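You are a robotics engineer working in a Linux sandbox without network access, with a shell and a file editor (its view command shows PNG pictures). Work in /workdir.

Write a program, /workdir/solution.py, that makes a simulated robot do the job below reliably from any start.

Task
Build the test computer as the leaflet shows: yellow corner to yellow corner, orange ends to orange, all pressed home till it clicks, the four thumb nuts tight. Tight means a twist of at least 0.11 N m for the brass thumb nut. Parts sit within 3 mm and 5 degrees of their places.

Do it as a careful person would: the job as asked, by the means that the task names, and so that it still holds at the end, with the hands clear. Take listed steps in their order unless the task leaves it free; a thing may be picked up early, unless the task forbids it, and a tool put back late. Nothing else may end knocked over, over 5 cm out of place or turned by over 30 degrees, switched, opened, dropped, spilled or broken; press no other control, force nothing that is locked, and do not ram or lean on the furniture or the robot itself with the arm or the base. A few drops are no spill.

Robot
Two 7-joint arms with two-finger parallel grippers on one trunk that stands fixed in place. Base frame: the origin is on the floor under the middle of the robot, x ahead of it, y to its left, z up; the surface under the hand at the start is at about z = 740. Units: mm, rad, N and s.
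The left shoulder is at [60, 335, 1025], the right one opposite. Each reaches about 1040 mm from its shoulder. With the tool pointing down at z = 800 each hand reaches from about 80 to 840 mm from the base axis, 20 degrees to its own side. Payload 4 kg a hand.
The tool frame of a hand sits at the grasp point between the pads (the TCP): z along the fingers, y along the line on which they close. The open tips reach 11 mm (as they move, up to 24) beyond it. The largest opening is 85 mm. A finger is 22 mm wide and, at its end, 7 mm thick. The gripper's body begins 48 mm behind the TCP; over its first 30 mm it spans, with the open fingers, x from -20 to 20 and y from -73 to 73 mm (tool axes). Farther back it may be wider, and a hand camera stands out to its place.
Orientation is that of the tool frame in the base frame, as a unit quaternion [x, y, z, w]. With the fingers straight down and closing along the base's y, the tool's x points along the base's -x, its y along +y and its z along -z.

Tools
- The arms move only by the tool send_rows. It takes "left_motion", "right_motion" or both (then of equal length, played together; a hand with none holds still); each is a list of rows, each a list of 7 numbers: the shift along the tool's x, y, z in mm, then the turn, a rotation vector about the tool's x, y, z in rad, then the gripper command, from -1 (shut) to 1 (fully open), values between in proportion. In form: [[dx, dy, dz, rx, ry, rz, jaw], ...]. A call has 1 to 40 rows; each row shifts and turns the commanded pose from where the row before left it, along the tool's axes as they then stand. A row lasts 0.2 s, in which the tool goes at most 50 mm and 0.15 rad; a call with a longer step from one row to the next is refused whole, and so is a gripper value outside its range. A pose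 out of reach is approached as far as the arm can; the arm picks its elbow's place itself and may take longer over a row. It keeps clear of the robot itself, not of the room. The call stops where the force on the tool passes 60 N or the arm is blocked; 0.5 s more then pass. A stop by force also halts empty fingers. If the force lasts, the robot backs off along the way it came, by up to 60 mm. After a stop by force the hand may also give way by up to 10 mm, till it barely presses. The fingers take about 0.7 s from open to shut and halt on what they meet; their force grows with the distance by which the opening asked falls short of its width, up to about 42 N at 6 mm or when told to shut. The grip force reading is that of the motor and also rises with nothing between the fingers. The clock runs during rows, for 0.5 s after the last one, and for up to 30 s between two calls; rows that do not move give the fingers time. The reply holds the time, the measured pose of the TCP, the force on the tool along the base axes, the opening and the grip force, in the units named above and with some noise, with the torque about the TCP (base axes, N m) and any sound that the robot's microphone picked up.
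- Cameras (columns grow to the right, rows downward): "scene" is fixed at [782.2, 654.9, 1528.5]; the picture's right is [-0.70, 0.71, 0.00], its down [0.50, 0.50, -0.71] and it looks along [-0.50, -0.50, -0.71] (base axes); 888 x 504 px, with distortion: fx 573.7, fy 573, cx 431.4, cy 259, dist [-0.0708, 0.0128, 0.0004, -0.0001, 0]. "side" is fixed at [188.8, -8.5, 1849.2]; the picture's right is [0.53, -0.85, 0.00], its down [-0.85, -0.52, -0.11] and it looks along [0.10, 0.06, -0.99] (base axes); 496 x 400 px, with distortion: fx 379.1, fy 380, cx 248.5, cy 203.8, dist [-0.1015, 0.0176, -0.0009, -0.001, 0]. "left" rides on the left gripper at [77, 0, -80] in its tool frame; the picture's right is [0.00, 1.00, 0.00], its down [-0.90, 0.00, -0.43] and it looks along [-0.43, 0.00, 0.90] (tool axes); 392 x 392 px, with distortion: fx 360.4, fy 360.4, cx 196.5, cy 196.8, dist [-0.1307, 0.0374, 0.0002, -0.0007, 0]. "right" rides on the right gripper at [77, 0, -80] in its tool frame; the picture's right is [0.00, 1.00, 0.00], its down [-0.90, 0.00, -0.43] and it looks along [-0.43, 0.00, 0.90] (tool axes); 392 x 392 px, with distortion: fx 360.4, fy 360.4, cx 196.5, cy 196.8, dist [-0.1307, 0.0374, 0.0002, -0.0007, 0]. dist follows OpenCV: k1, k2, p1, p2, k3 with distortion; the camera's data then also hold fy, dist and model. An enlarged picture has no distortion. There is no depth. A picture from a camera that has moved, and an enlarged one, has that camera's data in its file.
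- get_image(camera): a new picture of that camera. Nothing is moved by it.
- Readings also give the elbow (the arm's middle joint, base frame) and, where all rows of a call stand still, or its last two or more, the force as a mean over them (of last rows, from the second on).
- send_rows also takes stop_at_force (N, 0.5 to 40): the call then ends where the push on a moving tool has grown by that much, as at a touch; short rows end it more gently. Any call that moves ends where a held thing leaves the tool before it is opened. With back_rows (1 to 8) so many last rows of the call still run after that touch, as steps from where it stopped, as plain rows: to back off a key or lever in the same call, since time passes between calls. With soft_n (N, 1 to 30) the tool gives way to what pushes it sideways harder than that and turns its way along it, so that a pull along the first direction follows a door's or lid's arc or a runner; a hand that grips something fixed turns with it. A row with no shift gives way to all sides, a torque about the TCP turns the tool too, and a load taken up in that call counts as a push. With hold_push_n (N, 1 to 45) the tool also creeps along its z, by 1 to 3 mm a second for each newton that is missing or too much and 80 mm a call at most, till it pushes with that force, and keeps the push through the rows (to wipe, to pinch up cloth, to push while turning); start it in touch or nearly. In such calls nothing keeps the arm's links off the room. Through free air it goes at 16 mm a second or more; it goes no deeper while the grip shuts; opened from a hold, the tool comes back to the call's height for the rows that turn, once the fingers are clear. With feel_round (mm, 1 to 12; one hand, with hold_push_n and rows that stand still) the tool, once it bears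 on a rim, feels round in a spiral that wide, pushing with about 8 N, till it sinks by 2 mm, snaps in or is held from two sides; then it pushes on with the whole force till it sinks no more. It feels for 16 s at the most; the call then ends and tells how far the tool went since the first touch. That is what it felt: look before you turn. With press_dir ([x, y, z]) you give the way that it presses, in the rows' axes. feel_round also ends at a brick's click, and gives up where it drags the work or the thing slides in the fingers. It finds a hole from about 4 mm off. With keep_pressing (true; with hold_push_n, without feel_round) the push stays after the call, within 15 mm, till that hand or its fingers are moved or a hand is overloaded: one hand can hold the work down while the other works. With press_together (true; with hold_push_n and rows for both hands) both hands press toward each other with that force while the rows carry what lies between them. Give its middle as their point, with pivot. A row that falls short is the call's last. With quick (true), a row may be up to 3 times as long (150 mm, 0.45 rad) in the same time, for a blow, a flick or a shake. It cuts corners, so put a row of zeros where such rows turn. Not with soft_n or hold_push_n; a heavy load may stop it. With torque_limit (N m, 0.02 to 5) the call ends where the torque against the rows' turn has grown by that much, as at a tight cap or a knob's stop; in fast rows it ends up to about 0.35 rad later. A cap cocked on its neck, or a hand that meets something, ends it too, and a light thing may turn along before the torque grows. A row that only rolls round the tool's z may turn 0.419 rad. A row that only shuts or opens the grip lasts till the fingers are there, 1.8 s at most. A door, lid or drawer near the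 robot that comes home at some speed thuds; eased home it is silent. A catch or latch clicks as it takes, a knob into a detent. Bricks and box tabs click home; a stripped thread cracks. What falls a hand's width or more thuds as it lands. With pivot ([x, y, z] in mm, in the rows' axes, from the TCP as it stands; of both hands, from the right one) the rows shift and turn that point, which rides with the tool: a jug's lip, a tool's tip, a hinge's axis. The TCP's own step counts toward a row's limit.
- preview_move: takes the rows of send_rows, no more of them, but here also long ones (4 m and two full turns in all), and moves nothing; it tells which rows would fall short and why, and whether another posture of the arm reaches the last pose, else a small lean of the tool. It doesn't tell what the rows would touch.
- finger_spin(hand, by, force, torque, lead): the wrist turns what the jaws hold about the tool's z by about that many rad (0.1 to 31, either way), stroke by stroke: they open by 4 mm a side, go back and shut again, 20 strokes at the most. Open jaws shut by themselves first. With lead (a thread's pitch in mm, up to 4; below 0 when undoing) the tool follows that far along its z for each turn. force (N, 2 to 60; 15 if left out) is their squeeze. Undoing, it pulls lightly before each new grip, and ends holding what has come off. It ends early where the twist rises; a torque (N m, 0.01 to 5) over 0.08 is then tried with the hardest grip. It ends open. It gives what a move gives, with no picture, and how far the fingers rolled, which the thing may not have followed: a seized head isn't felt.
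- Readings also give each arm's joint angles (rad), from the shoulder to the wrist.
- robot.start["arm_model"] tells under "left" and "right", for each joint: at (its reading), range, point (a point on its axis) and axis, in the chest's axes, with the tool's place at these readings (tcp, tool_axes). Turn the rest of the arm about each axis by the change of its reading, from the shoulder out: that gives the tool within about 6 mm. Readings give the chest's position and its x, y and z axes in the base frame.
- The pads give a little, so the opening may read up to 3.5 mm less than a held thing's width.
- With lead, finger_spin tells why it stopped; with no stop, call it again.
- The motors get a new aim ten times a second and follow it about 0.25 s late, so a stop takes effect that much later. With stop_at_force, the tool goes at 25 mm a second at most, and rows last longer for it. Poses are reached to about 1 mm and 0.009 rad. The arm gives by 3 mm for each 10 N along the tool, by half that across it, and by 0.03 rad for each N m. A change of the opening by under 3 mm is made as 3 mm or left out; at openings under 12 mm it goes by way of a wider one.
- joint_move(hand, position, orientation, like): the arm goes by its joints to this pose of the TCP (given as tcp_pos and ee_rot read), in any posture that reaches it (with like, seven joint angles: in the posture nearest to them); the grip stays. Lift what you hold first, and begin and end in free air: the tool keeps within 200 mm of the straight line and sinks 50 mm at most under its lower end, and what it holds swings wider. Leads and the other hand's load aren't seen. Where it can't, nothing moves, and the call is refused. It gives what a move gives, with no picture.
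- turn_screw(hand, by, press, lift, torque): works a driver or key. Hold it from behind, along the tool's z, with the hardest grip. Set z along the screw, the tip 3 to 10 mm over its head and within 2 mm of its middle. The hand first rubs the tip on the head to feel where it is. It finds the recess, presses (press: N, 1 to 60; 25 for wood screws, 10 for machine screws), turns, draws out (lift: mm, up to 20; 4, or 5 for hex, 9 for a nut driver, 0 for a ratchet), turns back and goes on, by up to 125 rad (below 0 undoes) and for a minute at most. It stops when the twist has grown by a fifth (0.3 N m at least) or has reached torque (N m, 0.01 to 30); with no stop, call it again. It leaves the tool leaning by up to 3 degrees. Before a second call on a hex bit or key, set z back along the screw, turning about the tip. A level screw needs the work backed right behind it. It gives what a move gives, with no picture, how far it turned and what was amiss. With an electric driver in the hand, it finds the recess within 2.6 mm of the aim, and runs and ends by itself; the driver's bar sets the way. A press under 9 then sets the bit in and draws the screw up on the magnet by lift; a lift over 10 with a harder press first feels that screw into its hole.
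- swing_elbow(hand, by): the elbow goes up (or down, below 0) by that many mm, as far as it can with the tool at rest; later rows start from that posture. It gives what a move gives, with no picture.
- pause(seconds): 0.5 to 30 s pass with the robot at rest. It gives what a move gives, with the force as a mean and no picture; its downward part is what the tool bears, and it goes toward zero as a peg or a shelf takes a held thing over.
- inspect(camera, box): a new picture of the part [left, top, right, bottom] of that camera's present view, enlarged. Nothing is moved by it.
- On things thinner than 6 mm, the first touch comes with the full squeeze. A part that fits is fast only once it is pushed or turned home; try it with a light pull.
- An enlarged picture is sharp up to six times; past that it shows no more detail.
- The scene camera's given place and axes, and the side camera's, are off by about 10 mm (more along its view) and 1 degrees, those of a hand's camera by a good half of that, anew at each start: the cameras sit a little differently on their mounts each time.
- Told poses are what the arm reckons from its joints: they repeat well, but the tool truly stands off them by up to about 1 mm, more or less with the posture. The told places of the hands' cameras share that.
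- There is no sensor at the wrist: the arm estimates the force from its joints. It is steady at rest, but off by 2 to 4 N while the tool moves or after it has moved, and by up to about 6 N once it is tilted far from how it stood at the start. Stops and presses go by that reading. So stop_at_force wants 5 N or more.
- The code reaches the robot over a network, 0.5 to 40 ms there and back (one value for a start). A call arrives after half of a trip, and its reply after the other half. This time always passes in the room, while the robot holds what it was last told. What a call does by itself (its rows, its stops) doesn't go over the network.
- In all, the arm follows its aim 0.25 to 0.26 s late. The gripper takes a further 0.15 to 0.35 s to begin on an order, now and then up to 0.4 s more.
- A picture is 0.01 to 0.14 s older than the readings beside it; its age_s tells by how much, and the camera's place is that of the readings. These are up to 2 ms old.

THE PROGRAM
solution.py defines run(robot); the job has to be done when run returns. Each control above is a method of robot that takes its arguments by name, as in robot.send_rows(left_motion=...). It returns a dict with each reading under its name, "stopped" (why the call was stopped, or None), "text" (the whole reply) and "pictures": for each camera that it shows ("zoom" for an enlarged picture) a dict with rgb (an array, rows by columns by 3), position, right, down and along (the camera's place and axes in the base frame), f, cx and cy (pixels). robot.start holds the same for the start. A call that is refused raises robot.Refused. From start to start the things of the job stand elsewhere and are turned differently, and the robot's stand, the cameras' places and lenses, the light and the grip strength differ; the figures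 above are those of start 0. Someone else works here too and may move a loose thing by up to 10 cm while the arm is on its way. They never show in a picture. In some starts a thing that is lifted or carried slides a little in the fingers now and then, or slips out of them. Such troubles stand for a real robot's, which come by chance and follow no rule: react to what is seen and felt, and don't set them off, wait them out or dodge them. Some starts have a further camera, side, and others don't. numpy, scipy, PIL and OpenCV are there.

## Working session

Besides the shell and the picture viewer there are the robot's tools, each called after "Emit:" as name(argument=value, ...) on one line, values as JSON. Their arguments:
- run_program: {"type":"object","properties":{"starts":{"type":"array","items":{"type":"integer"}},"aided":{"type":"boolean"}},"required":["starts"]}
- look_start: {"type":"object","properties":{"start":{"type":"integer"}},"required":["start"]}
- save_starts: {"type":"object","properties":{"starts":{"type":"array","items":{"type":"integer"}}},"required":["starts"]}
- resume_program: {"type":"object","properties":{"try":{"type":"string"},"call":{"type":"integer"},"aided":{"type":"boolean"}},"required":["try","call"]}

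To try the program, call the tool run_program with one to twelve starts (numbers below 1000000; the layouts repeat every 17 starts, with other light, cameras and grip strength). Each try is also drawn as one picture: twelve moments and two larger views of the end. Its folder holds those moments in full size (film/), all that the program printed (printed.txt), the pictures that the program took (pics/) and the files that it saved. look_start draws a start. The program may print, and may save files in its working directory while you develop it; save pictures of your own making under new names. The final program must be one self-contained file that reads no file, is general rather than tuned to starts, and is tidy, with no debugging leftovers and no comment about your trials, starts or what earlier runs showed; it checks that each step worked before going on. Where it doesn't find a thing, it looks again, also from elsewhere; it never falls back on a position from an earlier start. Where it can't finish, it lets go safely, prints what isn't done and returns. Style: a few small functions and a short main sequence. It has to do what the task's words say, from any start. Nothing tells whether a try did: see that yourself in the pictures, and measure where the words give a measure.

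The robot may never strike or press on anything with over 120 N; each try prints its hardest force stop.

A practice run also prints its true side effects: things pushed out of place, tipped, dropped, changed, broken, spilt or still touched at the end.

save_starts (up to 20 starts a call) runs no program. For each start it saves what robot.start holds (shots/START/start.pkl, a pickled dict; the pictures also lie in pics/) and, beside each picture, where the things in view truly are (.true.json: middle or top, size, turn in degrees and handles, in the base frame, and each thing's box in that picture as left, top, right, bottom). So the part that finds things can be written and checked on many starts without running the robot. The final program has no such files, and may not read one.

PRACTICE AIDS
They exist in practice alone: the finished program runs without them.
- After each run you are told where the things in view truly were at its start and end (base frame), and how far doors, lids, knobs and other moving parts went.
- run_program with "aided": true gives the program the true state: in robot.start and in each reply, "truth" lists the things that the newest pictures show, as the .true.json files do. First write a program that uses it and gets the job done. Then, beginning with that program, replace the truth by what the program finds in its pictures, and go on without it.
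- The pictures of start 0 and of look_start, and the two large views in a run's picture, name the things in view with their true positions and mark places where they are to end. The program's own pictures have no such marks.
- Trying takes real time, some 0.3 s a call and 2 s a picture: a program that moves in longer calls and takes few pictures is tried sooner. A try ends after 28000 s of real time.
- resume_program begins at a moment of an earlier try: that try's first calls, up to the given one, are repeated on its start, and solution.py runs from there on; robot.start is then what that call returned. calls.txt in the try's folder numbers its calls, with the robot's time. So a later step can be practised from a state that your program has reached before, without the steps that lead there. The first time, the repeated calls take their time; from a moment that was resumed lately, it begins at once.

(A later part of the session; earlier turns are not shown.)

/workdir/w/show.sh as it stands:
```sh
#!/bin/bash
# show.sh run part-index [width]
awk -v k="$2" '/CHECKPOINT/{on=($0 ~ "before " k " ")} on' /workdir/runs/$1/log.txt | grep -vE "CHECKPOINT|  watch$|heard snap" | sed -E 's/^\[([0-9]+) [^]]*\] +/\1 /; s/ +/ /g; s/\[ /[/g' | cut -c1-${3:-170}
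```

```bash
cd /workdir; cat w/src/d_arm.py; grep -nE "^\[?(43[0-9])" runs/032_start1010/raw.txt | cut -c1-330 | head -20
```

```text
# ---------------------------------------------------------------- one arm with its gripper and camera

class Linkage:
    """The kinematics of one arm, in the base frame."""

    def __init__(self, start, side):
        model, chest = start["arm_model"][side], np.array(start["chest position"])
        self.zero, self.limits = np.array(model["at"]), np.array(model["range"])
        self.points, self.axes = np.array(model["point"]) + chest, unit(np.array(model["axis"]))
        self.tool = shift(*(chest + model["tcp"]))
        self.tool[:3, :3] = np.array(model["tool_axes"]).T
        self.shoulder = self.points[1]

    def forward(self, q):
        """The tool's pose, and a point and the direction of each joint's axis."""
        turns = Rotation.from_rotvec(self.axes * (q - self.zero)[:, None]).as_matrix()
        R, t, points, axes = np.eye(3), np.zeros(3), np.zeros((7, 3)), np.zeros((7, 3))
        for i in range(7):
            points[i], axes[i] = R @ self.points[i] + t, R @ self.axes[i]
            R = R @ turns[i]
            t = points[i] - R @ self.points[i]
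        T = shift(*t)
        T[:3, :3] = R
        return T @ self.tool, points, axes

    def solve(self, T):
        """Joint angles with the elbow up that reach T well inside their ranges, or None."""
        wrist = carry(T, (0, 0, -310)) - self.shoulder
        length = np.linalg.norm(wrist)
        if not 255 < length < 722:
            return None
        bend = np.arccos((length ** 2 - 421 ** 2 - 314 ** 2) / (2 * 421 * 314))
        lean = np.arccos(wrist[2] / length) - np.arcsin(314 * np.sin(bend) / length)
        q = np.array([np.arctan2(wrist[1], wrist[0]) * self.axes[0, 2], lean, 0, bend, 0, np.pi - lean - bend, 0])
        for _ in range(25):
            now, points, axes = self.forward(q)
            error = np.r_[(T[:3, 3] - now[:3, 3]) / 300, untwist(T @ inv(now))[3:]]
            if np.abs(error).max() < 1e-3:
                q = (q + np.pi) % (2 * np.pi) - np.pi
                if q[5] < 0:
                    q[4:] = (q[4:] * (1, -1, 1) + (2 * np.pi, np.pi, 2 * np.pi)) % (2 * np.pi) - np.pi
                room = np.minimum(q - self.limits[:, 0], self.limits[:, 1] - q)
                return q if np.all(room > (0.3, 0.2, 0, 0.04, 0.3, 0.1, 0.25)) and q[5] > 0.3 else None
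            J = np.delete(np.c_[np.cross(axes, now[:3, 3] - points) / 300, axes], 2, axis=0)
            step = np.linalg.solve(J @ J.T + 1e-3 * np.eye(6), J @ error)
            q += np.insert(step / max(1, np.abs(step).max()), 2, 0)
        return None

    def limbs(self, q):
        """The upper arm and the forearm as boxes."""
        _, points, axes = self.forward(q)
        rows = []
        for A, B, hinge in ((points[1], points[3], axes[1]), (points[3], points[5], axes[3])):
            along = unit(B - A)
            across = unit(np.cross(along, hinge))
            rows.append(np.r_[(A + B) / 2, 48, 68, np.linalg.norm(B - A) / 2 + 45, across, np.cross(along, across), along])
        return np.array(rows)

    def raised(self, T, height):
        """The pose that much higher, drawn in as far as the arm's length asks."""
        wrist = carry(T, (0, 0, -310)) + (0, 0, height) - self.shoulder
        excess = np.linalg.norm(wrist[:2]) - np.sqrt(max(715 ** 2 - wrist[2] ** 2, 0))
        return shift(*-unit(wrist[:2]) * np.clip(excess, 0, height), height) @ T

    def sweep(self, A, qa, B, qb):
        """Tool poses with their joint angles from A to B, along a straight line in joint angles."""
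        fine = [self.forward(qa + (qb - qa) * s)[0] for s in np.linspace(0, 1, 9)]
        n = int(max(max(d / 45, a / 7.8) for d, a in map(apart, fine, fine[1:])) * 8) + 1
        first, last = untwist(inv(fine[0]) @ A), untwist(inv(fine[-1]) @ B)
        return [(self.forward(qa + (qb - qa) * s)[0] @ twist(first + (last - first) * s), qa + (qb - qa) * s) for s in np.linspace(0, 1, n + 1)[1:]]


MOUNT = shift(77, 0, -80) @ turn("y", -25.45) @ turn("z", 90)
REST, BERTH = np.array([-0.4, 0.05, 0, 1.65, 0, 1.44, 0]), Solid([box(230, 230, (-310, 125))])


def bare(narrow, wide):
    """The solids of an empty gripper, with their poses in the tool's frame."""
    return [(fingers(narrow, wide), SAME), (WRIST, SAME)]


class Link:
    """The robot with its latest readings."""

    def __init__(self, robot):
        self.robot, self.readings, self.clicks = robot, robot.start, 0

    def act(self, control, **arguments):
        try:
            self.readings = getattr(self.robot, control)(**arguments)
        except self.robot.Refused as refusal:
            raise Trouble(f"{control} was refused: {refusal}")
        self.clicks += len(re.findall("snap|click", str(self.readings.get("heard"))))
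        return self.readings


class Hand:
    def __init__(self, link, side):
        self.link, self.side = link, side
        self.arm = Linkage(link.readings, side)
        self.lens = link.readings["pictures"][side]
        self.mount, self.white, self.opening, self.tare = MOUNT, cast(self.lens["rgb"]), 85.0, 0.0
        self.part = self.move = self.held = self.barred = None

    def read(self, name):
        return np.array(self.link.readings[f"{self.side}_{name}"], float)

    def tool(self):
        T = shift(*self.read("tcp_pos"))
        T[:3, :3] = Rotation.from_quat(self.read("ee_rot")).as_matrix()
        return T

    def send(self, steps, **options):
        rows = [[*map(float, step), self.opening / 42.5 - 1] for step in steps]
        reply = self.link.act("send_rows", **{f"{self.side}_motion": rows}, **options)
        if "left the tool" in str(reply["stopped"]):
            self.link.act("pause", seconds=1.5)
        if self.part and self.read("width") < 1.5:
            part, self.part = self.part, None
            part.last = self.tool() @ self.held
            raise Trouble(f"the {part.name} has left the fingers")
        return reply

    def follow(self, poses, stride=48, rest=1, **options):
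        """Move through the poses; gives the last reply."""
        poses, steps = [self.tool(), *poses], []
        for A, B in zip(poses, poses[1:]):
            v = untwist(inv(A) @ B)
            n = int(np.ceil(max(np.linalg.norm(v[:3]) / stride, np.linalg.norm(v[3:]) / 0.145) - 1e-4))
            steps += [np.r_[v[:3] / n @ twist(v * i / n)[:3, :3], v[3:] / n] for i in range(n)]
        steps += [np.zeros(6)] * max(rest, not steps)
        for i in range(0, len(steps), 40):
            reply = self.send(steps[i:i + 40], **options)
            if reply["stopped"]:
                break
        return reply

    def settle(self, T):
        """Go to T in a straight line, take out what is left of the error and note the force that reads there."""
        for _ in range(3):
            self.follow([T], stride=12)
            distance, angle = apart(self.tool(), T)
            if distance < 0.35 and angle < 0.3:
                break
        self.tare = self.read("ft_force")[2]

    def feel(self, T, force, stride=1.2):
        """Creep toward T till the push has grown by force; tells whether it did."""
        return bool(self.follow([T], stride, rest=0, stop_at_force=force)["stopped"])

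    def push(self, force):
        """Bear straight down with that force, then ease off to a light touch."""
        for newtons in sorted({force, 5}, reverse=True):
            self.send([np.zeros(6)] * 3, hold_push_n=newtons, press_dir=(-self.tool()[2, :3]).tolist())

    def comes_free(self):
        """Pull lightly upward; tells whether what is held follows, else eases off again."""
        start = self.tool()
        self.follow([shift(z=6.5) @ start], stride=3, rest=3)
        if self.read("ft_force")[2] > self.tare - 9:
            return True
        self.follow([start], stride=3)
        self.push(5)
        return False

    def resting_place(self):
        return self.arm.forward(np.r_[REST[:6], np.clip(self.read("joint angles")[6], -2.5, 2.5)])[0]

    def cross(self, poses, stride):
        """Follow a long way in stages, raising the elbow wherever it has sunk."""
        for stage in np.array_split(poses, len(poses) // 22 + 1):
            if len(poses) > 6 and abs(self.read("joint angles")[2]) > 0.5:
                self.link.act("swing_elbow", hand=self.side, by=300)
            stopped = self.follow(stage, stride)["stopped"]
            if stopped:
                self.follow([], rest=4)
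                raise Trouble(f"the {self.side} arm was stopped: {stopped}")

    def load(self, with_part=True):
        """The solids that ride with the tool, with their poses in its frame."""
        width = round(float(self.read("width")))
        return bare(width, width) + ([(self.part.solid, self.held)] if self.part and with_part else [])

    def boxes(self):
        return np.vstack([self.arm.limbs(self.read("joint angles")), *(solid.at(self.tool() @ T) for solid, T in self.load())])

    def set_jaws(self, opening):
        if opening != self.opening:
            self.opening = float(opening)
            self.send([np.zeros(6)])

    def look(self, point, radius, screens=()):
        """An enlarged picture of a ball round the point."""
        ray = carry(inv(self.tool() @ self.mount), point)
        flat, (k1, k2) = ray[:2] / ray[2], self.lens["dist"][:2]
        square = min(flat @ flat, 1.0)
        centre = self.lens["f"] * flat * (1 + k1 * square + k2 * square ** 2) + (self.lens["cx"], self.lens["cy"])
        size = np.array(self.lens["rgb"].shape[1::-1])
        half = np.clip(self.lens["f"] * radius / ray[2], 32, size.min() / 2)
        centre = np.clip(centre, half, size - half)
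        window = [int(round(v)) for v in (*(centre - half), *(centre + half))]
        picture = self.link.robot.inspect(camera=self.side, box=window)["pictures"]["zoom"]
        T = shift(*self.read("tcp_pos"))
        T[:3, :3] = Rotation.from_matrix(np.c_[picture["right"], picture["down"], picture["along"]] @ MOUNT[:3, :3].T).as_matrix()
        view = View(picture, T @ self.mount, self.white, screens)
        view.hand, view.tool = self, T
        return view


def viewpoint(point, distance, bearing, slant):
    """The tool pose from which the camera sees the point, looking toward bearing at slant degrees from plumb."""
    return shift(*point) @ turn("z", bearing) @ turn("y", -slant) @ DOWN @ turn("z", 90) @ shift(z=-distance) @ inv(MOUNT)
336:[431 868.2] send_rows r 3  [340.6, -190.0, 825.7] F [-0.5, 0.7, 0.6] M [-0.14, -0.15, 0.02] w 46.4 0.1 q [0.168, 0.436, -0.375, 2.232, 0.316, 0.522, 2.354] right joints allow a turn about the tool's z of: [6.283, -1.745]
337:[432 869.1] send_rows r 2  [340.6, -190.1, 825.8] F [-0.7, 0.8, 0.8] M [-0.06, -0.15, 0.07] w 46.4 0.1 q [0.169, 0.436, -0.374, 2.232, 0.314, 0.522, 2.347] right joints allow a turn about the tool's z of: [6.283, -1.745]
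338:[433 870.1] send_rows r 2  [342.0, -190.0, 826.9] F [-1.5, 0.2, 0.6] M [0.08, -0.23, 0.01] w 46.4 0.1 q [0.164, 0.436, -0.379, 2.229, 0.314, 0.527, 2.358] right joints allow a turn about the tool's z of: [6.283, -1.745]
339:[434 873.2] send_rows r 13 {'stop_at_force': 9} [340.3, -190.0, 789.9] F [-0.3, 0.1, 1.4] M [0.02, -0.07, 0.02] w 46.4 0.0 q [0.22, 0.532, -0.309, 2.262, 0.387, 0.405, 2.292] right joints allow a turn about the tool's z of: [6.283, -1.571]
340:[435 873.9] send_rows r 1 {'stop_at_force': 9} [340.0, -190.2, 791.2] F [-0.9, 0.1, 0.9] M [0.01, -0.11, 0.04] w 46.4 0.0 q [0.22, 0.525, -0.305, 2.272, 0.387, 0.389, 2.285] right joints allow a turn about the tool's z of: [6.283, -1.571]
341:[436 875.7] send_rows r 1  [341.2, -190.2, 793.3] F [-1.1, -0.7, 7.0] M [-0.06, -0.28, -0.02] w 0.0 19.7 q [0.215, 0.518, -0.311, 2.271, 0.386, 0.394, 2.288] right joints allow a turn about the tool's z of: [6.283, -1.571]
342:[437 877.6] send_rows r 1  [341.4, -190.2, 793.5] F [-0.5, 0.0, 0.4] M [0.04, -0.14, -0.04] w 46.0 0.1 q [0.209, 0.518, -0.314, 2.267, 0.384, 0.4, 2.292] right joints allow a turn about the tool's z of: [6.283, -1.571]
343:[438 878.5] send_rows r 2  [340.5, -190.3, 803.0] F [-1.3, 0.0, -0.1] M [-0.09, -0.16, -0.08] w 46.0 0.0 q [0.192, 0.494, -0.339, 2.264, 0.368, 0.429, 2.304] right joints allow a turn about the tool's z of: [6.283, -1.571]
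344:[439 880.1] send_rows r 5  [340.6, -190.7, 842.5] F [0.3, 0.0, 0.0] M [0.0, 0.07, -0.13] w 46.0 0.0 q [0.108, 0.396, -0.435, 2.218, 0.288, 0.576, 2.375] right joints allow a turn about the tool's z of: [6.283, -1.745]
```

```bash
cd /workdir; cat w/dev.py
```

```text
import pickle, time, os, sys, glob, traceback, resource
SKIP_TIGHT, STOP_AT, ONLY, CHECKPOINTS, DROPS, WALL, BEGUN = False, 99, None, True, (), 100, time.time()
FORCE_DRAG = 0
LOG, RAW, META = open('log.txt', 'w'), open('raw.txt', 'w'), open('meta.pkl', 'wb')
DEG = np.array([1, 1, 1, 57.2958, 57.2958, 57.2958])
CALLS, CLOCK, STATE = [0], [0.0], {}
def note(*a):
    with np.printoptions(precision=1, suppress=True, linewidth=220):
        print('[%d %.0f c%.0f]' % (CALLS[0], CLOCK[0], time.process_time()), *[round(float(x), 2) if isinstance(x, (float, np.floating)) else x for x in a], file=LOG, flush=True)
def dv(T): return untwist(T) * DEG
def record(**k): pickle.dump(k, META); META.flush()
START = int(os.getcwd().split('start')[-1].split('_')[0]) if 'start' in os.getcwd() else 0
class Spy:
    def __init__(self, robot, start=None):
        self._r, self.start, self.Refused = robot, start or robot.start, robot.Refused
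    def __getattr__(self, name):
        f = getattr(self._r, name)
        def call(**k):
            CALLS[0] += 1
            r = f(**k)
            CLOCK[0] = r.get('time_s', CLOCK[0])
            if name not in ('inspect', 'get_image'):
                side = k.get('hand') or ('left' if 'left_motion' in k else 'right')
                opts = {a: b for a, b in k.items() if 'motion' not in a}
                rows = k.get(side + '_motion', ())
                extra = [l for l in r['text'].split('\n') if l.strip() and not l.startswith(('left_', 'right_', 'time_s', 'chest'))]
                print('[%d %.1f]' % (CALLS[0], CLOCK[0]), name, side[0], len(rows), opts or '', r[side + '_tcp_pos'], 'F', r[side + '_ft_force'], 'M', r[side + '_torque'], 'w', r[side + '_width'], r[side + '_grip_force'], 'q', r[side + '_joint angles'], *extra, file=RAW, flush=True)
                if r.get('heard'): note('    heard', r['heard'])
                if name == 'finger_spin': note('    spin', r['stopped'], *[e[:300] for e in extra])
                if r['stopped'] and 'stop_at_force' not in k and name != 'finger_spin': note('    STOPPED', name, r['stopped'])
            return r
        return call
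def checkpoint(bench, label=''):
    if not CHECKPOINTS: return
    st = dict(label=label, start=bench.link.robot.start, frame=bench.frame, leaflet=(sname(bench.leaflet[0]), bench.leaflet[1]), active=bench.active and bench.active.side,
              parts=[{k: v for k, v in vars(p).items() if k in ('pose', 'seated', 'last')} for p in bench.parts],
              hands=[dict(mount=h.mount, opening=h.opening, white=h.white) for h in bench.hands])
    st['start'] = {k: ({c: {a: (b if a != 'rgb' else np.broadcast_to(np.uint8([[[100, 100, 100]]]), b.shape[:2] + (3,))[:, :, :]) for a, b in p.items()} for c, p in v.items() if c != 'x'} if k == 'pictures' else v) for k, v in st['start'].items()}
    bench.link.act('pause', seconds=0.5)
    st['calls'], st['time'] = CALLS[0], bench.link.readings['time_s']
    import gzip; pickle.dump(st, gzip.open('state_%d_%.2f.pkl' % (CALLS[0], st['time']), 'wb'))
    note('CHECKPOINT', label, 'call', CALLS[0], 'MB', resource.getrusage(0).ru_maxrss // 1000)
_Bench = Bench
def Bench(robot):
    import gzip
    t = robot.start['time_s']
    STATE['resumed'] = t >= 1
    if t < 1:
        STATE['bench'] = _Bench(Spy(robot)); return STATE['bench']
    found = sorted(glob.glob('/workdir/runs/*_start%d/state_*.pkl' % START) + glob.glob('/workdir/runs/*_start%d_*/state_*.pkl' % START), key=lambda f: (round(abs(float(f.split('_')[-1][:-4]) - t), 1), -os.path.getmtime(f)))
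    st = pickle.load(gzip.open(found[0], 'rb'))
    note('resumed', found[0], t)
    bench = STATE['bench'] = _Bench(Spy(robot, st['start']))
    bench.link.readings, bench.frame, CALLS[0] = robot.start, st['frame'], st['calls']
    for p, d in zip(bench.parts, st['parts']): vars(p).update(d)
    for h, d in zip(bench.hands, st['hands']): vars(h).update(d)
    bench.leaflet = globals()[st['leaflet'][0]], st['leaflet'][1]
    bench.active = next((h for h in bench.hands if h.side == st['active']), None)
    return bench
def sname(solid): return next((k for k, v in globals().items() if v is solid and k.isupper()), '?')
def kit(T):
    f = STATE['bench'].frame
    return T if f is None else inv(f) @ T
def brief(T): return '%s tilt %.0f' % (np.round(kit(T)[:3, 3], 1), np.degrees(np.arccos(np.clip(T[2, 2], -1, 1))))
def wrap(name, owner=None):
    def deco(g):
        f = getattr(owner, name) if owner else globals()[name]
        h = lambda *a, **k: g(f, *a, **k)
        setattr(owner, name, h) if owner else globals().__setitem__(name, h)
    return deco
def caller(n=3):
    return sys._getframe(n).f_code.co_name
@wrap('look', Hand)
def _(f, hand, point, radius, screens=()):
    v = f(hand, point, radius, screens); v.call = CALLS[0]; STATE['view'] = v
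    record(view=v.call, pose=v.pose, tool=v.tool, white=hand.white, side=hand.side, screens=[(s.pieces, T) for s, T in screens], point=point, radius=radius, width=float(hand.read('width')))
    return v
def draw(label, solid, T, views, score=0, **more):
    record(label='%d_%s' % (CALLS[0], label), solid=sname(solid), T=T, views=[getattr(v, 'call', None) for v in views], score=score, **more)
@wrap('__init__', Trouble)
def _(f, self, *a):
    f(self, *a); note('  TROUBLE', caller(), *a)
@wrap('refit')
def _(f, bench, hand, solid, T, loose, reach=1.5, without=(), axes=SAME, focus=None):
    P, sc = f(bench, hand, solid, T, loose, reach, without, axes, focus)
    m = carry(P, solid.middle) - carry(T, solid.middle)
    note('  refit', caller(), sname(solid), 'moved', m @ axes[:3, :3], dv(P @ inv(T))[3:] @ axes[:3, :3], 'score', sc)
    draw(caller() + '_' + sname(solid), solid, P, [STATE['view']], sc, T0=T)
    return P, sc
@wrap('survey')
def _(f, *a, **k):
    STATE['views'] = v = f(*a, **k)
    if len(v) < a[3]: note('  survey', caller(), 'got', len(v), 'of', a[3])
    return v
@wrap('fit_mount')
def _(f, hand):
    M, sc = f(hand); note('mount', hand.side, dv(inv(MOUNT) @ M), sc); return M, sc
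@wrap('calibrate')
def _(f, hand):
    if not STATE['resumed']: f(hand)
@wrap('find_kit')
def _(f, bench):
    if not STATE['resumed']:
        f(bench); note('kit', dv(bench.frame)); draw('kit', PLATE, bench.frame, STATE['views'])
@wrap('find_leaflet')
def _(f, bench):
    if not STATE['resumed']:
        f(bench); T = bench.leaflet[1]; note('leaflet', sname(bench.leaflet[0]), T[:3, 3], Rotation.from_matrix(T[:3, :3]).as_euler('ZYX', True), STATE['fits'][-1][1])
@wrap('take_stock')
def _(f, bench):
    if not STATE['resumed']:
        f(bench); note('STOCK', [p.name for p in bench.parts if p.pose is None])
        record(stock=[p.pose for p in bench.parts], frame=bench.frame, leaflet=(sname(bench.leaflet[0]), bench.leaflet[1]))
@wrap('fit')
def _(f, solid, T, views, *a, **k):
    r = f(solid, T, views, *a, **k); STATE.setdefault('fits', []).append(r); STATE['fits'] = STATE['fits'][-5:]; STATE['fitviews'] = views
    if caller(2) == 'watch': STATE['watch'].append('%s %.2f' % (sname(solid), r[1]))
    return r
@wrap('confirm')
def _(f, bench, part):
    T = part.pose; STATE['fits'] = []; f(bench, part)
    P, sc = max(STATE['fits'], key=lambda r: r[1], default=(T, 0))
    note('confirm', part.name, 'LOST' if part.pose is None else dv(inv(T) @ part.pose), sc)
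    draw('confirm_' + sname(part.solid), part.solid, P if part.pose is None else part.pose, STATE['views'], sc, T0=T)
@wrap('recognise')
def _(f, part, views, clue, likelihood):
    T, sc = f(part, views, clue, likelihood)
    note('  recognise', part.name, clue.colour, '%.0f' % clue.area, np.round(carry(inv(STATE['bench'].frame), clue.spot)[:2]), len(views), 'views', sc, 'L', likelihood(part, T), brief(T), 'mid', carry(T, part.solid.middle))
    draw('recognise_' + sname(part.solid), part.solid, T, views, sc, clue=tuple(clue))
    return T, sc
def smove(m): return 'DRAG %s %s' % (m.hand.side, brief(m.goal)) if m.grip is None else '%s cost %.1f w %.0f open %.0f/%.0f slant at goal %.0f' % (m.hand.side, m.cost, m.grip.width, m.opening, m.release, slant(m.goal @ m.place))
@wrap('plan', Planner)
def _(f, self):
    if FORCE_DRAG and getattr(self.part, 'dropped', 0) and self.part.dropped < FORCE_DRAG + 1 and (ways := list(itertools.islice(self.by_nudge(self.part.pose), 20))):
        self.part.dropped += 1; moves, ready = ways[-1][1:]
    else: moves, ready = f(self)
    note('  plan', self.part.name, brief(self.part.pose), 'ready' if ready else 'DETOUR', 'slant %.0f' % slant(self.part.pose @ moves[0].place), *map(smove, moves))
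    return moves, ready
@wrap('feel', Hand)
def _(f, hand, T, force, stride=1.2):
    r = f(hand, T, force, stride)
    if 'ins' in STATE: STATE['ins'].append('feel:%s' % np.round((hand.tool() - STATE['T'])[:3, 3], 1))
    elif r or caller() not in ('grasp', 'take', '<genexpr>'): note('    feel', caller(), force, r, 'short by', (hand.tool() - T)[:3, 3], 'F', hand.read('ft_force'))
    return r
@wrap('check_hold')
def _(f, bench, hand, doubt):
    was = hand.held; STATE['fits'] = []
    try: f(bench, hand, doubt)
    finally:
        if len(STATE['fits']) > 1:
            P, sc = max(STATE['fits'][-5:], key=lambda r: r[1]); m = hand.part.solid.middle if hand.part else np.zeros(3)
            note('  side check', len(STATE['fitviews']), 'views', sc, carry(hand.held, m) - carry(was, m), dv(hand.held @ inv(was))[3:])
            if hand.part: draw('side_' + sname(hand.part.solid), hand.part.solid, P, STATE['fitviews'], sc)
@wrap('grasp')
def _(f, bench, part, move):
    f(bench, part, move); note('  grasped', part.name, 'width', float(move.hand.read('width')), 'of', move.grip.width)
@wrap('place')
def _(f, bench, hand):
    part = hand.part
    if part.name in DROPS and not hasattr(part, 'dropped'):
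        part.dropped = True; dev_drop(bench, hand)
    c = bench.link.clicks; f(bench, hand); note('  placed, clicks', bench.link.clicks - c)
def dev_drop(bench, hand):
    rng, part = np.random.default_rng(START * 100 + bench.parts.index(hand.part)), hand.part
    goal = bench.goal(part, hand.move.goal)
    for _ in range(20):
        xy, a = rng.uniform((-70, -70), (70, 80)), rng.uniform(0, 6.28)
        d = np.array([np.cos(a), np.sin(a), 0]) * 25
        for z in range(30, 200, 10):
            T = shift(*(carry(bench.frame, (*xy, z)) - goal[:3, 3])) @ goal @ inv(hand.held)
            if min(clearance(shift(*d * k) @ T, bench.obstacles(), hand.load() + bare(0, 85)) for k in (-2, 0, 2)) > 22: break
        if posture(hand, T, bench.obstacles()) is not None: break
    travel(bench, hand, shift(*-2 * d) @ T); hand.follow([])
    step = list(map(float, d @ hand.tool()[:3, :3])) + [0, 0, 0]
    part.last, hand.part, hand.opening = T @ hand.held, None, min(hand.move.grip.width + 25, 85)
    hand.send([step] * 4)
    note('  DEV DROP', part.name, brief(part.last))
    raise Trouble('dev drop')
@wrap('insert')
def _(f, hand, T, firmly):
    STATE['ins'], STATE['T'] = [], T
    try: return f(hand, T, firmly)
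    finally: note('    insert', *STATE.pop('ins'))
@wrap('try_spots')
def _(f, hand, T, doubt):
    r = f(hand, T, doubt); note('   spots', r); return r
@wrap('comes_free', Hand)
def _(f, hand):
    t = hand.tare; r = f(hand); d = hand.read('ft_force')[2] - t
    if not r or d < -7: note('   comes_free', r, d)
    return r
@wrap('push', Hand)
def _(f, hand, force):
    c = hand.link.clicks; f(hand, force)
    if 'ins' in STATE: STATE['ins'].append('%d:%s F%.0f%s' % (force, np.round((hand.tool() - STATE['T'])[:3, 3], 1), hand.read('ft_force')[2], '*' * (hand.link.clicks - c)))
@wrap('changes')
def _(f, bench):
    r = f(bench); note('  changes', bench.before.call, STATE['view'].call, [(round(c.area), *np.round(carry(inv(bench.frame), c.spot)[:2]).tolist()) for c in r]); return r
@wrap('route')
def _(f, bench, hand, T, margin):
    r = f(bench, hand, T, margin)
    if margin < 20: note('  narrow route', hand.side, bool(r), sys._getframe(4).f_code.co_name, sys._getframe(5).f_code.co_name)
    if time.time() - BEGUN > WALL * 60: note('WALL LIMIT'); print('WALL LIMIT'); raise SystemExit
    return r
@wrap('put_away')
def _(f, bench, hand):
    note('  put_away', hand.part.name); f(bench, hand)
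@wrap('withdraw')
def _(f, hand, opening):
    if hand.part: note('  release', hand.part.name, brief(hand.tool() @ hand.held), 'F', hand.read('ft_force'), 'w', float(hand.read('width')))
    f(hand, opening)
@wrap('watch')
def _(f, bench):
    STATE['watch'] = []; f(bench); note('  watch', *STATE.pop('watch'))
@wrap('tighten')
def _(f, bench, nut):
    if not SKIP_TIGHT: f(bench, nut); note('  tight')
@wrap('build_in')
def _(f, bench, part):
    k = bench.parts.index(part)
    if part.seated or (ONLY and k not in ONLY): return
    checkpoint(bench, 'before %d %s' % (k, part.name))
    if k >= STOP_AT: raise SystemExit
    f(bench, part)
@wrap('run')
def _(f, robot):
    try: f(robot)
    except SystemExit: pass
    except Exception: note(traceback.format_exc()); print('CRASH', traceback.format_exc()[-300:])
    note('END MB', resource.getrusage(0).ru_maxrss // 1000)
```

```bash
cd /workdir; grep -E "^\[(45[4-9]|46[0-1]) " runs/032_start1010/raw.txt | cut -c1-220; echo; grep -E "^\[(509|51[0-5]|54[89]|55[0-3]|57[4-9]|62[3-8]) " runs/032_start1018/raw.txt | cut -c1-200; grep -h "fingers missed" runs/0{28,29,30,31,32}*/log.txt | sed -E 's/.*missed//' | sort | uniq -c
```

```text
[455 907.3] send_rows r 3  [340.8, -191.2, 826.5] F [-0.8, 0.1, 1.5] M [0.03, -0.15, 0.09] w 46.0 0.0 q [0.524, 0.398, 0.089, 2.25, -0.077, 0.496, -0.379] right joints allow a turn about the tool's z of: [3.84, -4.887]
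[456 908.2] send_rows r 2  [340.5, -190.1, 825.1] F [-0.8, -0.1, 1.0] M [0.0, -0.05, 0.03] w 46.0 0.1 q [0.534, 0.403, 0.093, 2.246, -0.07, 0.496, -0.386] right joints allow a turn about the tool's z of: [3.84, -4.887]
[457 909.2] send_rows r 2  [340.5, -190.1, 826.0] F [-1.1, 0.1, 0.7] M [-0.01, -0.06, -0.02] w 46.0 0.1 q [0.534, 0.4, 0.093, 2.246, -0.07, 0.499, -0.386] right joints allow a turn about the tool's z of: [3.84, -4.887]
[458 912.1] send_rows r 12 {'stop_at_force': 9} [340.4, -191.0, 790.1] F [0.3, 1.2, 0.0] M [-0.16, 0.16, 0.03] w 46.0 0.1 q [0.501, 0.501, 0.065, 2.281, -0.099, 0.363, -0.36] right joints allow a turn about the tool's z 
[459 912.8] send_rows r 1 {'stop_at_force': 9} [340.3, -190.9, 790.3] F [0.1, 0.6, -0.4] M [-0.09, 0.05, -0.02] w 46.0 0.1 q [0.508, 0.497, 0.066, 2.288, -0.094, 0.351, -0.36] right joints allow a turn about the tool's z
[460 914.5] send_rows r 1  [340.3, -190.8, 790.3] F [0.2, 0.7, -0.5] M [-0.06, 0.05, -0.03] w 32.7 30.1 q [0.508, 0.497, 0.066, 2.288, -0.093, 0.351, -0.36] right joints allow a turn about the tool's z of: [3.84, -4.712]
[461 916.2] send_rows r 6  [341.0, -190.6, 797.0] F [0.6, 0.1, -1.1] M [0.04, 0.11, -0.07] w 32.7 29.7 q [0.51, 0.478, 0.072, 2.283, -0.091, 0.377, -0.361] right joints allow a turn about the tool's z of: [3.84, -4.712]

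[509 1013.4] send_rows l 3  [374.4, -157.5, 825.6] F [-0.9, 1.4, -3.1] M [-0.34, -0.16, 0.09] w 45.5 0.1 q [0.942, 0.84, -0.105, 1.312, 0.096, 0.977, 0.471] left joints allow a turn about the tool's z
[510 1014.3] send_rows l 2  [374.2, -157.3, 825.8] F [-1.6, 1.1, -2.4] M [-0.21, -0.32, -0.13] w 45.5 0.0 q [0.942, 0.846, -0.105, 1.297, 0.094, 0.998, 0.471] left joints allow a turn about the tool's
[511 1015.2] send_rows l 2  [374.1, -157.0, 825.8] F [-1.4, 0.6, -3.5] M [-0.16, -0.3, 0.01] w 45.5 0.0 q [0.937, 0.843, -0.108, 1.306, 0.093, 0.988, 0.476] left joints allow a turn about the tool's z
[512 1018.4] send_rows l 13 {'stop_at_force': 9} [374.4, -157.3, 788.9] F [0.1, 0.9, -3.9] M [-0.26, -0.02, 0.15] w 45.5 0.0 q [0.941, 0.894, -0.103, 1.335, 0.103, 0.904, 0.471] left joints allow a tu
[513 1019.1] send_rows l 1 {'stop_at_force': 9} [374.3, -157.6, 790.2] F [-1.2, 1.2, -5.0] M [-0.29, -0.28, -0.09] w 45.5 0.1 q [0.948, 0.895, -0.099, 1.326, 0.106, 0.918, 0.466] left joints allow a t
[514 1020.9] send_rows l 1  [375.0, -158.3, 792.5] F [-1.5, 1.7, 1.4] M [-0.29, -0.4, -0.06] w 0.0 18.8 q [0.946, 0.892, -0.101, 1.325, 0.106, 0.918, 0.468] left joints allow a turn about the tool's z
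[515 1022.6] send_rows l 1  [374.8, -158.1, 792.5] F [-1.6, 1.3, -3.8] M [-0.2, -0.38, -0.05] w 46.0 0.1 q [0.944, 0.894, -0.101, 1.321, 0.105, 0.923, 0.469] left joints allow a turn about the tool's 
[548 1079.4] send_rows r 3  [396.4, -164.2, 828.0] F [0.3, -0.7, 0.6] M [0.01, 0.07, 0.0] w 41.1 0.0 q [0.88, 0.524, 0.555, 2.075, -0.415, 0.642, -1.824] right joints allow a turn about the tool's z o
[549 1080.4] send_rows r 2  [395.7, -164.2, 827.7] F [0.7, -0.7, 0.3] M [-0.05, 0.08, 0.03] w 41.1 0.0 q [0.874, 0.525, 0.553, 2.072, -0.417, 0.653, -1.82] right joints allow a turn about the tool's z
[550 1081.3] send_rows r 2  [395.6, -164.2, 827.6] F [0.5, -0.4, 0.2] M [-0.07, 0.06, -0.01] w 41.1 0.1 q [0.88, 0.524, 0.555, 2.079, -0.417, 0.639, -1.824] right joints allow a turn about the tool's 
[551 1084.2] send_rows r 12 {'stop_at_force': 9} [395.9, -165.1, 791.5] F [0.4, 0.8, 1.3] M [-0.06, 0.07, 0.1] w 41.1 0.0 q [0.82, 0.602, 0.483, 2.105, -0.492, 0.534, -1.758] right joints allow a turn
[552 1085.0] send_rows r 1 {'stop_at_force': 9} [397.1, -165.4, 791.5] F [0.3, 0.7, 0.8] M [-0.02, -0.04, 0.12] w 41.1 0.0 q [0.819, 0.602, 0.483, 2.103, -0.49, 0.536, -1.758] right joints allow a tur
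[553 1086.3] send_rows r 1  [396.9, -164.7, 793.4] F [-0.3, 0.7, 4.1] M [-0.08, 0.04, -0.2] w 0.0 18.9 q [0.817, 0.595, 0.482, 2.103, -0.487, 0.539, -1.751] right joints allow a turn about the tool's 
[574 1121.6] send_rows r 3  [398.9, -161.1, 825.4] F [0.3, -1.7, 1.0] M [0.0, -0.21, 0.2] w 40.3 0.1 q [0.487, 0.501, 0.04, 2.039, -0.037, 0.609, -2.183] right joints allow a turn about the tool's z o
[575 1122.6] send_rows r 2  [400.1, -161.2, 827.0] F [-0.3, -0.8, 0.0] M [-0.21, -0.12, 0.02] w 40.3 0.0 q [0.492, 0.494, 0.045, 2.042, -0.033, 0.604, -2.189] right joints allow a turn about the tool'
[576 1123.5] send_rows r 2  [399.5, -161.1, 825.5] F [0.2, -1.5, 0.0] M [0.18, -0.09, -0.05] w 40.3 0.0 q [0.48, 0.499, 0.037, 2.042, -0.038, 0.602, -2.173] right joints allow a turn about the tool's 
[577 1126.5] send_rows r 12 {'stop_at_force': 9} [399.4, -161.5, 790.6] F [1.0, 0.5, 1.9] M [-0.1, 0.18, -0.16] w 40.3 0.1 q [0.489, 0.576, 0.044, 2.075, -0.049, 0.487, -2.173] right joints allow a tu
[578 1127.2] send_rows r 1 {'stop_at_force': 9} [399.4, -160.5, 790.7] F [0.3, 0.1, 0.7] M [-0.17, 0.0, 0.0] w 40.3 0.1 q [0.483, 0.579, 0.038, 2.066, -0.052, 0.499, -2.168] right joints allow a turn 
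[579 1128.5] send_rows r 1  [400.8, -160.2, 793.4] F [0.5, 0.7, 6.6] M [-0.16, -0.05, -0.07] w 0.0 18.5 q [0.482, 0.574, 0.038, 2.065, -0.052, 0.504, -2.168] right joints allow a turn about the tool's
[623 1224.7] send_rows r 3  [395.1, -157.6, 825.2] F [1.5, 0.4, 1.6] M [-0.01, 0.15, -0.04] w 46.3 0.1 q [0.707, 0.504, 0.333, 2.063, -0.3, 0.618, -1.829] right joints allow a turn about the tool's z 
[624 1225.6] send_rows r 2  [395.7, -159.2, 825.5] F [1.0, 0.8, 1.4] M [-0.15, 0.14, -0.13] w 46.3 0.1 q [0.703, 0.504, 0.333, 2.063, -0.3, 0.618, -1.826] right joints allow a turn about the tool's z 
[625 1226.5] send_rows r 2  [394.8, -158.9, 825.6] F [1.2, 0.9, -0.1] M [-0.27, 0.14, -0.19] w 46.3 0.1 q [0.714, 0.499, 0.34, 2.072, -0.3, 0.604, -1.838] right joints allow a turn about the tool's z 
[626 1229.7] send_rows r 13 {'stop_at_force': 9} [394.8, -158.0, 789.4] F [-0.2, 0.5, 2.0] M [-0.05, 0.03, 0.06] w 46.3 0.3 q [0.672, 0.585, 0.288, 2.091, -0.351, 0.508, -1.787] right joints allow a t
[627 1230.4] send_rows r 1 {'stop_at_force': 9} [396.0, -158.1, 788.4] F [-0.2, 0.5, 1.5] M [-0.19, -0.03, 0.07] w 46.3 0.1 q [0.668, 0.588, 0.286, 2.089, -0.353, 0.506, -1.785] right joints allow a t
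[628 1232.0] send_rows r 1  [395.8, -158.2, 789.8] F [-0.1, 0.2, 1.7] M [-0.17, -0.01, -0.04] w 32.8 29.2 q [0.668, 0.585, 0.286, 2.089, -0.353, 0.51, -1.784] right joints allow a turn about the tool'
      8  the memory module
      8  the processor
      1  the security module
      1  the thumb nut
      6  the video card
      2  the wireless module
```

```bash
cd /workdir; w/show.sh 032_start126 9 180 | head -24; n=$(grep -n "left the tool" runs/032_start126/raw.txt | tail -1 | cut -d: -f1); sed -n "$((n-4)),$((n+1))p" runs/032_start126/raw.txt | cut -c1-260; echo; for f in runs/0{2[5-9],3[0-2]}*/raw.txt; do grep -B1 -H "left the tool" $f | grep -oE "^runs/[0-9_a-z]+|send_rows [lr] [0-9]+ |\[[0-9.-]+, [0-9.-]+, [0-9.-]+\] F|in row [0-9]+" | tr '\n' ' ' | sed 's/runs/\nruns/g'; done | awk 'NF' | paste - - | cut -c1-220
```

```text
710 plan beeper module [-174.6 -319.2 -15.9] tilt 179 ready slant 21 right cost 7.6 w 5 open 19/17 slant at goal 69 left cost 7.9 w 12 open 26/26 slant at goal 0
713 refit grasp BEEPER moved [-0.7 0.4 0. ] [0.4 0.4 0. ] score 0.57
719 grasped beeper module width 4.8 of 5.1
722 STOPPED send_rows stopped in row 3 (right hand): the held thing left the tool; the commanded pose is now the measured one
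723 heard thud, thud
723 TROUBLE send the beeper module has left the fingers
730 changes 706 730 []
791 recognise beeper module black 194 [-194. 319.] 3 views 0.19 L 1 [-185.3 319.6 -20.5] tilt 67 mid [201.8 337. 762.2]
808 recognise beeper module black 94 [-67. -423.] 3 views 0.11 L 1 [-48.7 -426.7 -30.9] tilt 88 mid [337.8 -409.3 747.6]
817 recognise beeper module black 61 [6. -422.] 3 views 0.08 L 0.6 [28.2 -424.4 -27.1] tilt 124 mid [417. -404.3 744.4]
829 recognise beeper module black 87 [-198. -440.] 3 views 0.16 L 1 [-197.1 -428.9 -17.5] tilt 152 mid [197.1 -407.6 750.3]
844 recognise beeper module black 118 [-197. -172.] 3 views 0.18 L 1 [-198.7 -175.5 -28.3] tilt 70 mid [201.1 -147.2 754. ]
866 recognise beeper module black 550 [-195. 51.] 3 views 0.16 L 1 [-202. 55.1 -41.8] tilt 61 mid [197.3 62.4 742.1]
882 changes 706 882 []
943 recognise beeper module black 116 [-194. 321.] 3 views 0.2 L 1 [-200.6 307.7 -7.1] tilt 95 mid [196.4 336.8 769.9]
960 recognise beeper module black 101 [16. -422.] 3 views 0.1 L 0.6 [16.5 -426.2 -22.4] tilt 160 mid [413.6 -404.9 744.7]
969 recognise beeper module black 56 [-23. -422.] 3 views 0.03 L 0.3 [-19.1 -409.3 -13.8] tilt 150 mid [383.9 -395.1 754.1]
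978 recognise beeper module black 58 [-63. -423.] 3 views 0.03 L 1 [-25.4 -426.9 -27.5] tilt 85 mid [361. -409.5 751.7]
993 recognise beeper module black 152 [-197. -441.] 3 views 0.16 L 1 [-201.9 -435.6 -33.6] tilt 85 mid [196.2 -429.9 745.5]
1013 recognise beeper module black 34 [-112. 400.] 3 views 0.08 L 1 [-103.8 398.9 -1.3] tilt 128 mid [286.2 421.4 769.7]
1025 recognise beeper module black 645 [-195. 264.] 3 views 0.2 L 1 [-202.2 284.9 -35.2] tilt 70 mid [197.7 291.5 747. ]
1035 recognise beeper module black 68 [-194. 410.] 3 views 0.1 L 1 [-201.8 428.5 -33.5] tilt 38 mid [202.3 442.2 753.9]
1048 recognise beeper module black 546 [-195. 52.] 3 views 0.15 L 1 [-198.7 26.8 -35.6] tilt 67 mid [199.1 55.1 747. ]
1067 changes 706 1067 []
[718 1181.0] send_rows r 1 {'stop_at_force': 9} [224.7, -301.7, 773.9] F [-0.6, -0.5, 0.7] M [0.04, 0.04, 0.15] w 19.2 0.1 q [0.044, 0.592, -0.042, 2.414, -0.054, 0.499, -0.086] right joints allow a turn about the tool's z of: [4.712, -5.061]
[719 1182.3] send_rows r 1  [225.3, -301.7, 775.7] F [0.3, 0.1, 7.3] M [0.13, -0.19, 0.39] w 4.8 27.3 q [0.044, 0.585, -0.042, 2.416, -0.054, 0.503, -0.086] right joints allow a turn about the tool's z of: [4.712, -5.061]
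[720 1184.1] send_rows r 6  [224.2, -302.1, 780.6] F [-0.8, -0.6, -0.8] M [0.19, 0.07, 0.1] w 4.8 26.8 q [0.044, 0.567, -0.042, 2.416, -0.054, 0.52, -0.087] right joints allow a turn about the tool's z of: [4.712, -5.061]
[721 1185.4] send_rows r 4 {'stop_at_force': 25} [225.9, -301.6, 789.8] F [-0.5, -0.9, 0.3] M [0.28, -0.03, 0.0] w 4.8 27.8 q [0.045, 0.536, -0.042, 2.405, -0.054, 0.562, -0.089] right joints allow a turn about the tool's z of: [4.712, -5.061]
[722 1186.5] send_rows r 3  [225.1, -301.8, 821.2] F [-0.2, -1.5, 0.8] M [0.24, -0.12, 0.12] w 0.0 23.7 q [0.044, 0.424, -0.042, 2.388, -0.051, 0.686, -0.096] right joints allow a turn about the tool's z of: [4.712, -5.061] stopped in row 3 (right hand): the h
[723 1188.5] pause r 0 {'seconds': 1.5} [225.0, -301.8, 821.1] F [-0.2, -1.5, 0.8] M [0.27, -0.11, 0.13] w 0.0 24.0 q [0.044, 0.426, -0.042, 2.388, -0.051, 0.686, -0.096] heard: thud, thud

runs/026_start26 send_rows r 3  [369.0, 47.8, 820.7] F 	runs/026_start26 send_rows r 12  [490.8, -9.1, 822.1] F in row 5 
runs/026_start26 send_rows r 4  [640.9, -134.5, 837.1] F 	runs/026_start26 send_rows r 7  [458.9, 17.4, 809.2] F in row 6 
runs/026_start26 send_rows l 1  [460.2, 158.2, 782.6] F 	runs/026_start26 send_rows l 5  [460.6, 158.3, 795.8] F in row 5 
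runs/026_start26 send_rows l 13  [456.0, 173.8, 772.4] F 	runs/026_start26 send_rows l 1  [456.6, 171.8, 777.9] F in row 1 
runs/026_start26 send_rows l 13  [485.7, 11.8, 773.7] F 	runs/026_start26 send_rows l 1  [486.1, 12.2, 774.0] F in row 1 
runs/026_start26 send_rows r 19  [527.5, -237.7, 808.4] F 	runs/026_start26 send_rows r 4  [524.5, -238.9, 828.3] F in row 4 
runs/026_start26 send_rows r 14  [367.5, -458.6, 1094.2] F 	runs/026_start26 send_rows l 17  [479.7, -13.2, 1009.7] F in row 6 
runs/026_start28 send_rows l 14  [484.9, 203.4, 819.3] F in row 8 	runs/026_start28 send_rows l 2  [475.9, 202.9, 815.2] F in row 2 
runs/026_start29 send_rows r 19  [526.3, -337.7, 807.8] F 	runs/026_start29 send_rows r 4  [524.3, -338.1, 829.8] F in row 4 
runs/026_start29 send_rows r 3  [419.5, -704.3, 854.2] F 	runs/026_start29 send_rows r 13  [489.1, -420.4, 895.3] F in row 9 
runs/026_start31 send_rows r 3  [339.6, -188.9, 832.8] F 	runs/026_start31 send_rows r 8  [378.4, -39.1, 868.0] F in row 5 
runs/026_start31 send_rows r 4  [249.8, -136.6, 785.7] F 	runs/026_start31 send_rows r 3  [249.7, -134.1, 822.2] F in row 3 
runs/026_start31 send_rows l 14  [488.5, 102.1, 819.6] F in row 8 	runs/026_start31 send_rows l 2  [491.9, 104.1, 816.6] F in row 2 
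runs/026_start35 send_rows l 3  [407.5, -194.7, 823.6] F 	runs/026_start35 send_rows l 19  [483.5, 48.1, 940.2] F in row 19 
runs/026_start35 send_rows r 3  [442.9, -387.0, 852.2] F 	runs/026_start35 send_rows r 20  [468.1, -41.2, 955.2] F in row 14 
runs/026_start35 send_rows r 5  [597.2, -286.1, 791.1] F 	runs/026_start35 send_rows r 3  [598.3, -286.1, 828.7] F in row 3 
runs/026_start38 send_rows r 12  [433.8, 4.5, 829.3] F 	runs/026_start38 send_rows r 1  [435.0, 5.7, 832.6] F in row 1 
runs/027_start37 send_rows r 13  [572.8, -2.6, 768.5] F 	runs/027_start37 send_rows r 1  [579.7, -2.8, 773.9] F in row 1 
runs/028_start103 send_rows l 3  [342.0, 267.6, 829.4] F 	runs/028_start103 send_rows l 13  [430.0, 181.2, 829.4] F in row 8 
runs/028_start103 send_rows r 3  [452.9, -273.1, 938.1] F 	runs/028_start103 send_rows r 11  [457.1, -154.9, 965.0] F in row 5 
runs/028_start104 send_rows l 19  [377.1, 12.1, 807.9] F 	runs/028_start104 send_rows l 5  [375.4, 13.3, 827.9] F in row 4 
runs/028_start111 send_rows r 3  [588.1, -56.5, 860.6] F 	runs/028_start111 send_rows r 8  [580.0, -177.5, 855.1] F in row 4 
runs/028_start111 send_rows r 3  [568.9, -273.5, 856.9] F 	runs/028_start111 send_rows r 14  [530.1, -128.4, 851.1] F in row 8 
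runs/028_start118 send_rows r 3  [438.3, 92.4, 862.2] F 	runs/028_start118 send_rows r 8  [398.3, -142.9, 853.8] F in row 7 
runs/029_start126 send_rows r 2  [374.7, 12.4, 817.8] F 	runs/029_start126 send_rows r 16  [374.7, 13.1, 814.2] F in row 4 
runs/029_start126 send_rows r 6  [359.1, -271.4, 789.1] F 	runs/029_start126 send_rows r 3  [358.0, -272.2, 795.7] F in row 3 
runs/029_start128 send_rows r 18  [527.5, -237.8, 807.9] F 	runs/029_start128 send_rows r 4  [525.3, -239.3, 829.9] F in row 4 
runs/029_start132 send_rows l 22  [312.3, 111.2, 810.9] F 	runs/029_start132 send_rows l 22  [312.5, 113.7, 809.9] F in row 4 
runs/029_start132 send_rows r 19  [377.1, 12.3, 807.7] F 	runs/029_start132 send_rows r 4  [375.1, 12.4, 828.3] F in row 4 
runs/029_start133 send_rows l 3  [252.7, -144.1, 822.4] F 	runs/029_start133 send_rows l 17  [271.2, -98.2, 856.2] F in row 10 
runs/030_start124 send_rows l 3  [327.0, 141.0, 829.9] F 	runs/030_start124 send_rows l 10  [406.7, 8.7, 849.0] F in row 6 
runs/030_start132 [363.0, 43.4, 854.4] F 	runs/030_start132 send_rows r 23  [449.8, 162.2, 805.2] F in row 23 
runs/030_start132 send_rows r 22  [476.3, 88.8, 844.9] F 	runs/030_start132 send_rows r 23  [478.1, 243.7, 893.4] F in row 18 
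runs/030_start134 send_rows r 14  [539.5, -175.6, 896.0] F 	runs/030_start134 send_rows r 14  [375.0, 226.4, 827.7] F in row 13 
runs/032_start1018 send_rows r 3  [339.7, -239.7, 832.0] F 	runs/032_start1018 send_rows r 8  [377.8, -104.3, 867.9] F in row 5 
runs/032_start1018 send_rows r 3  [397.1, -158.9, 838.0] F 	runs/032_start1018 send_rows r 6  [374.7, -42.6, 846.3] F in row 5 
runs/032_start1018 [443.2, -436.0, 852.4] F 	runs/032_start1018 send_rows r 19  [394.0, 51.3, 871.0] F in row 18 
runs/032_start126 send_rows l 21  [374.2, 83.4, 864.0] F 	runs/032_start126 send_rows l 20  [365.2, 272.6, 809.8] F in row 20 
runs/032_start126 send_rows r 4  [225.9, -301.6, 789.8] F 	runs/032_start126 send_rows r 3  [225.1, -301.8, 821.2] F in row 3 
```

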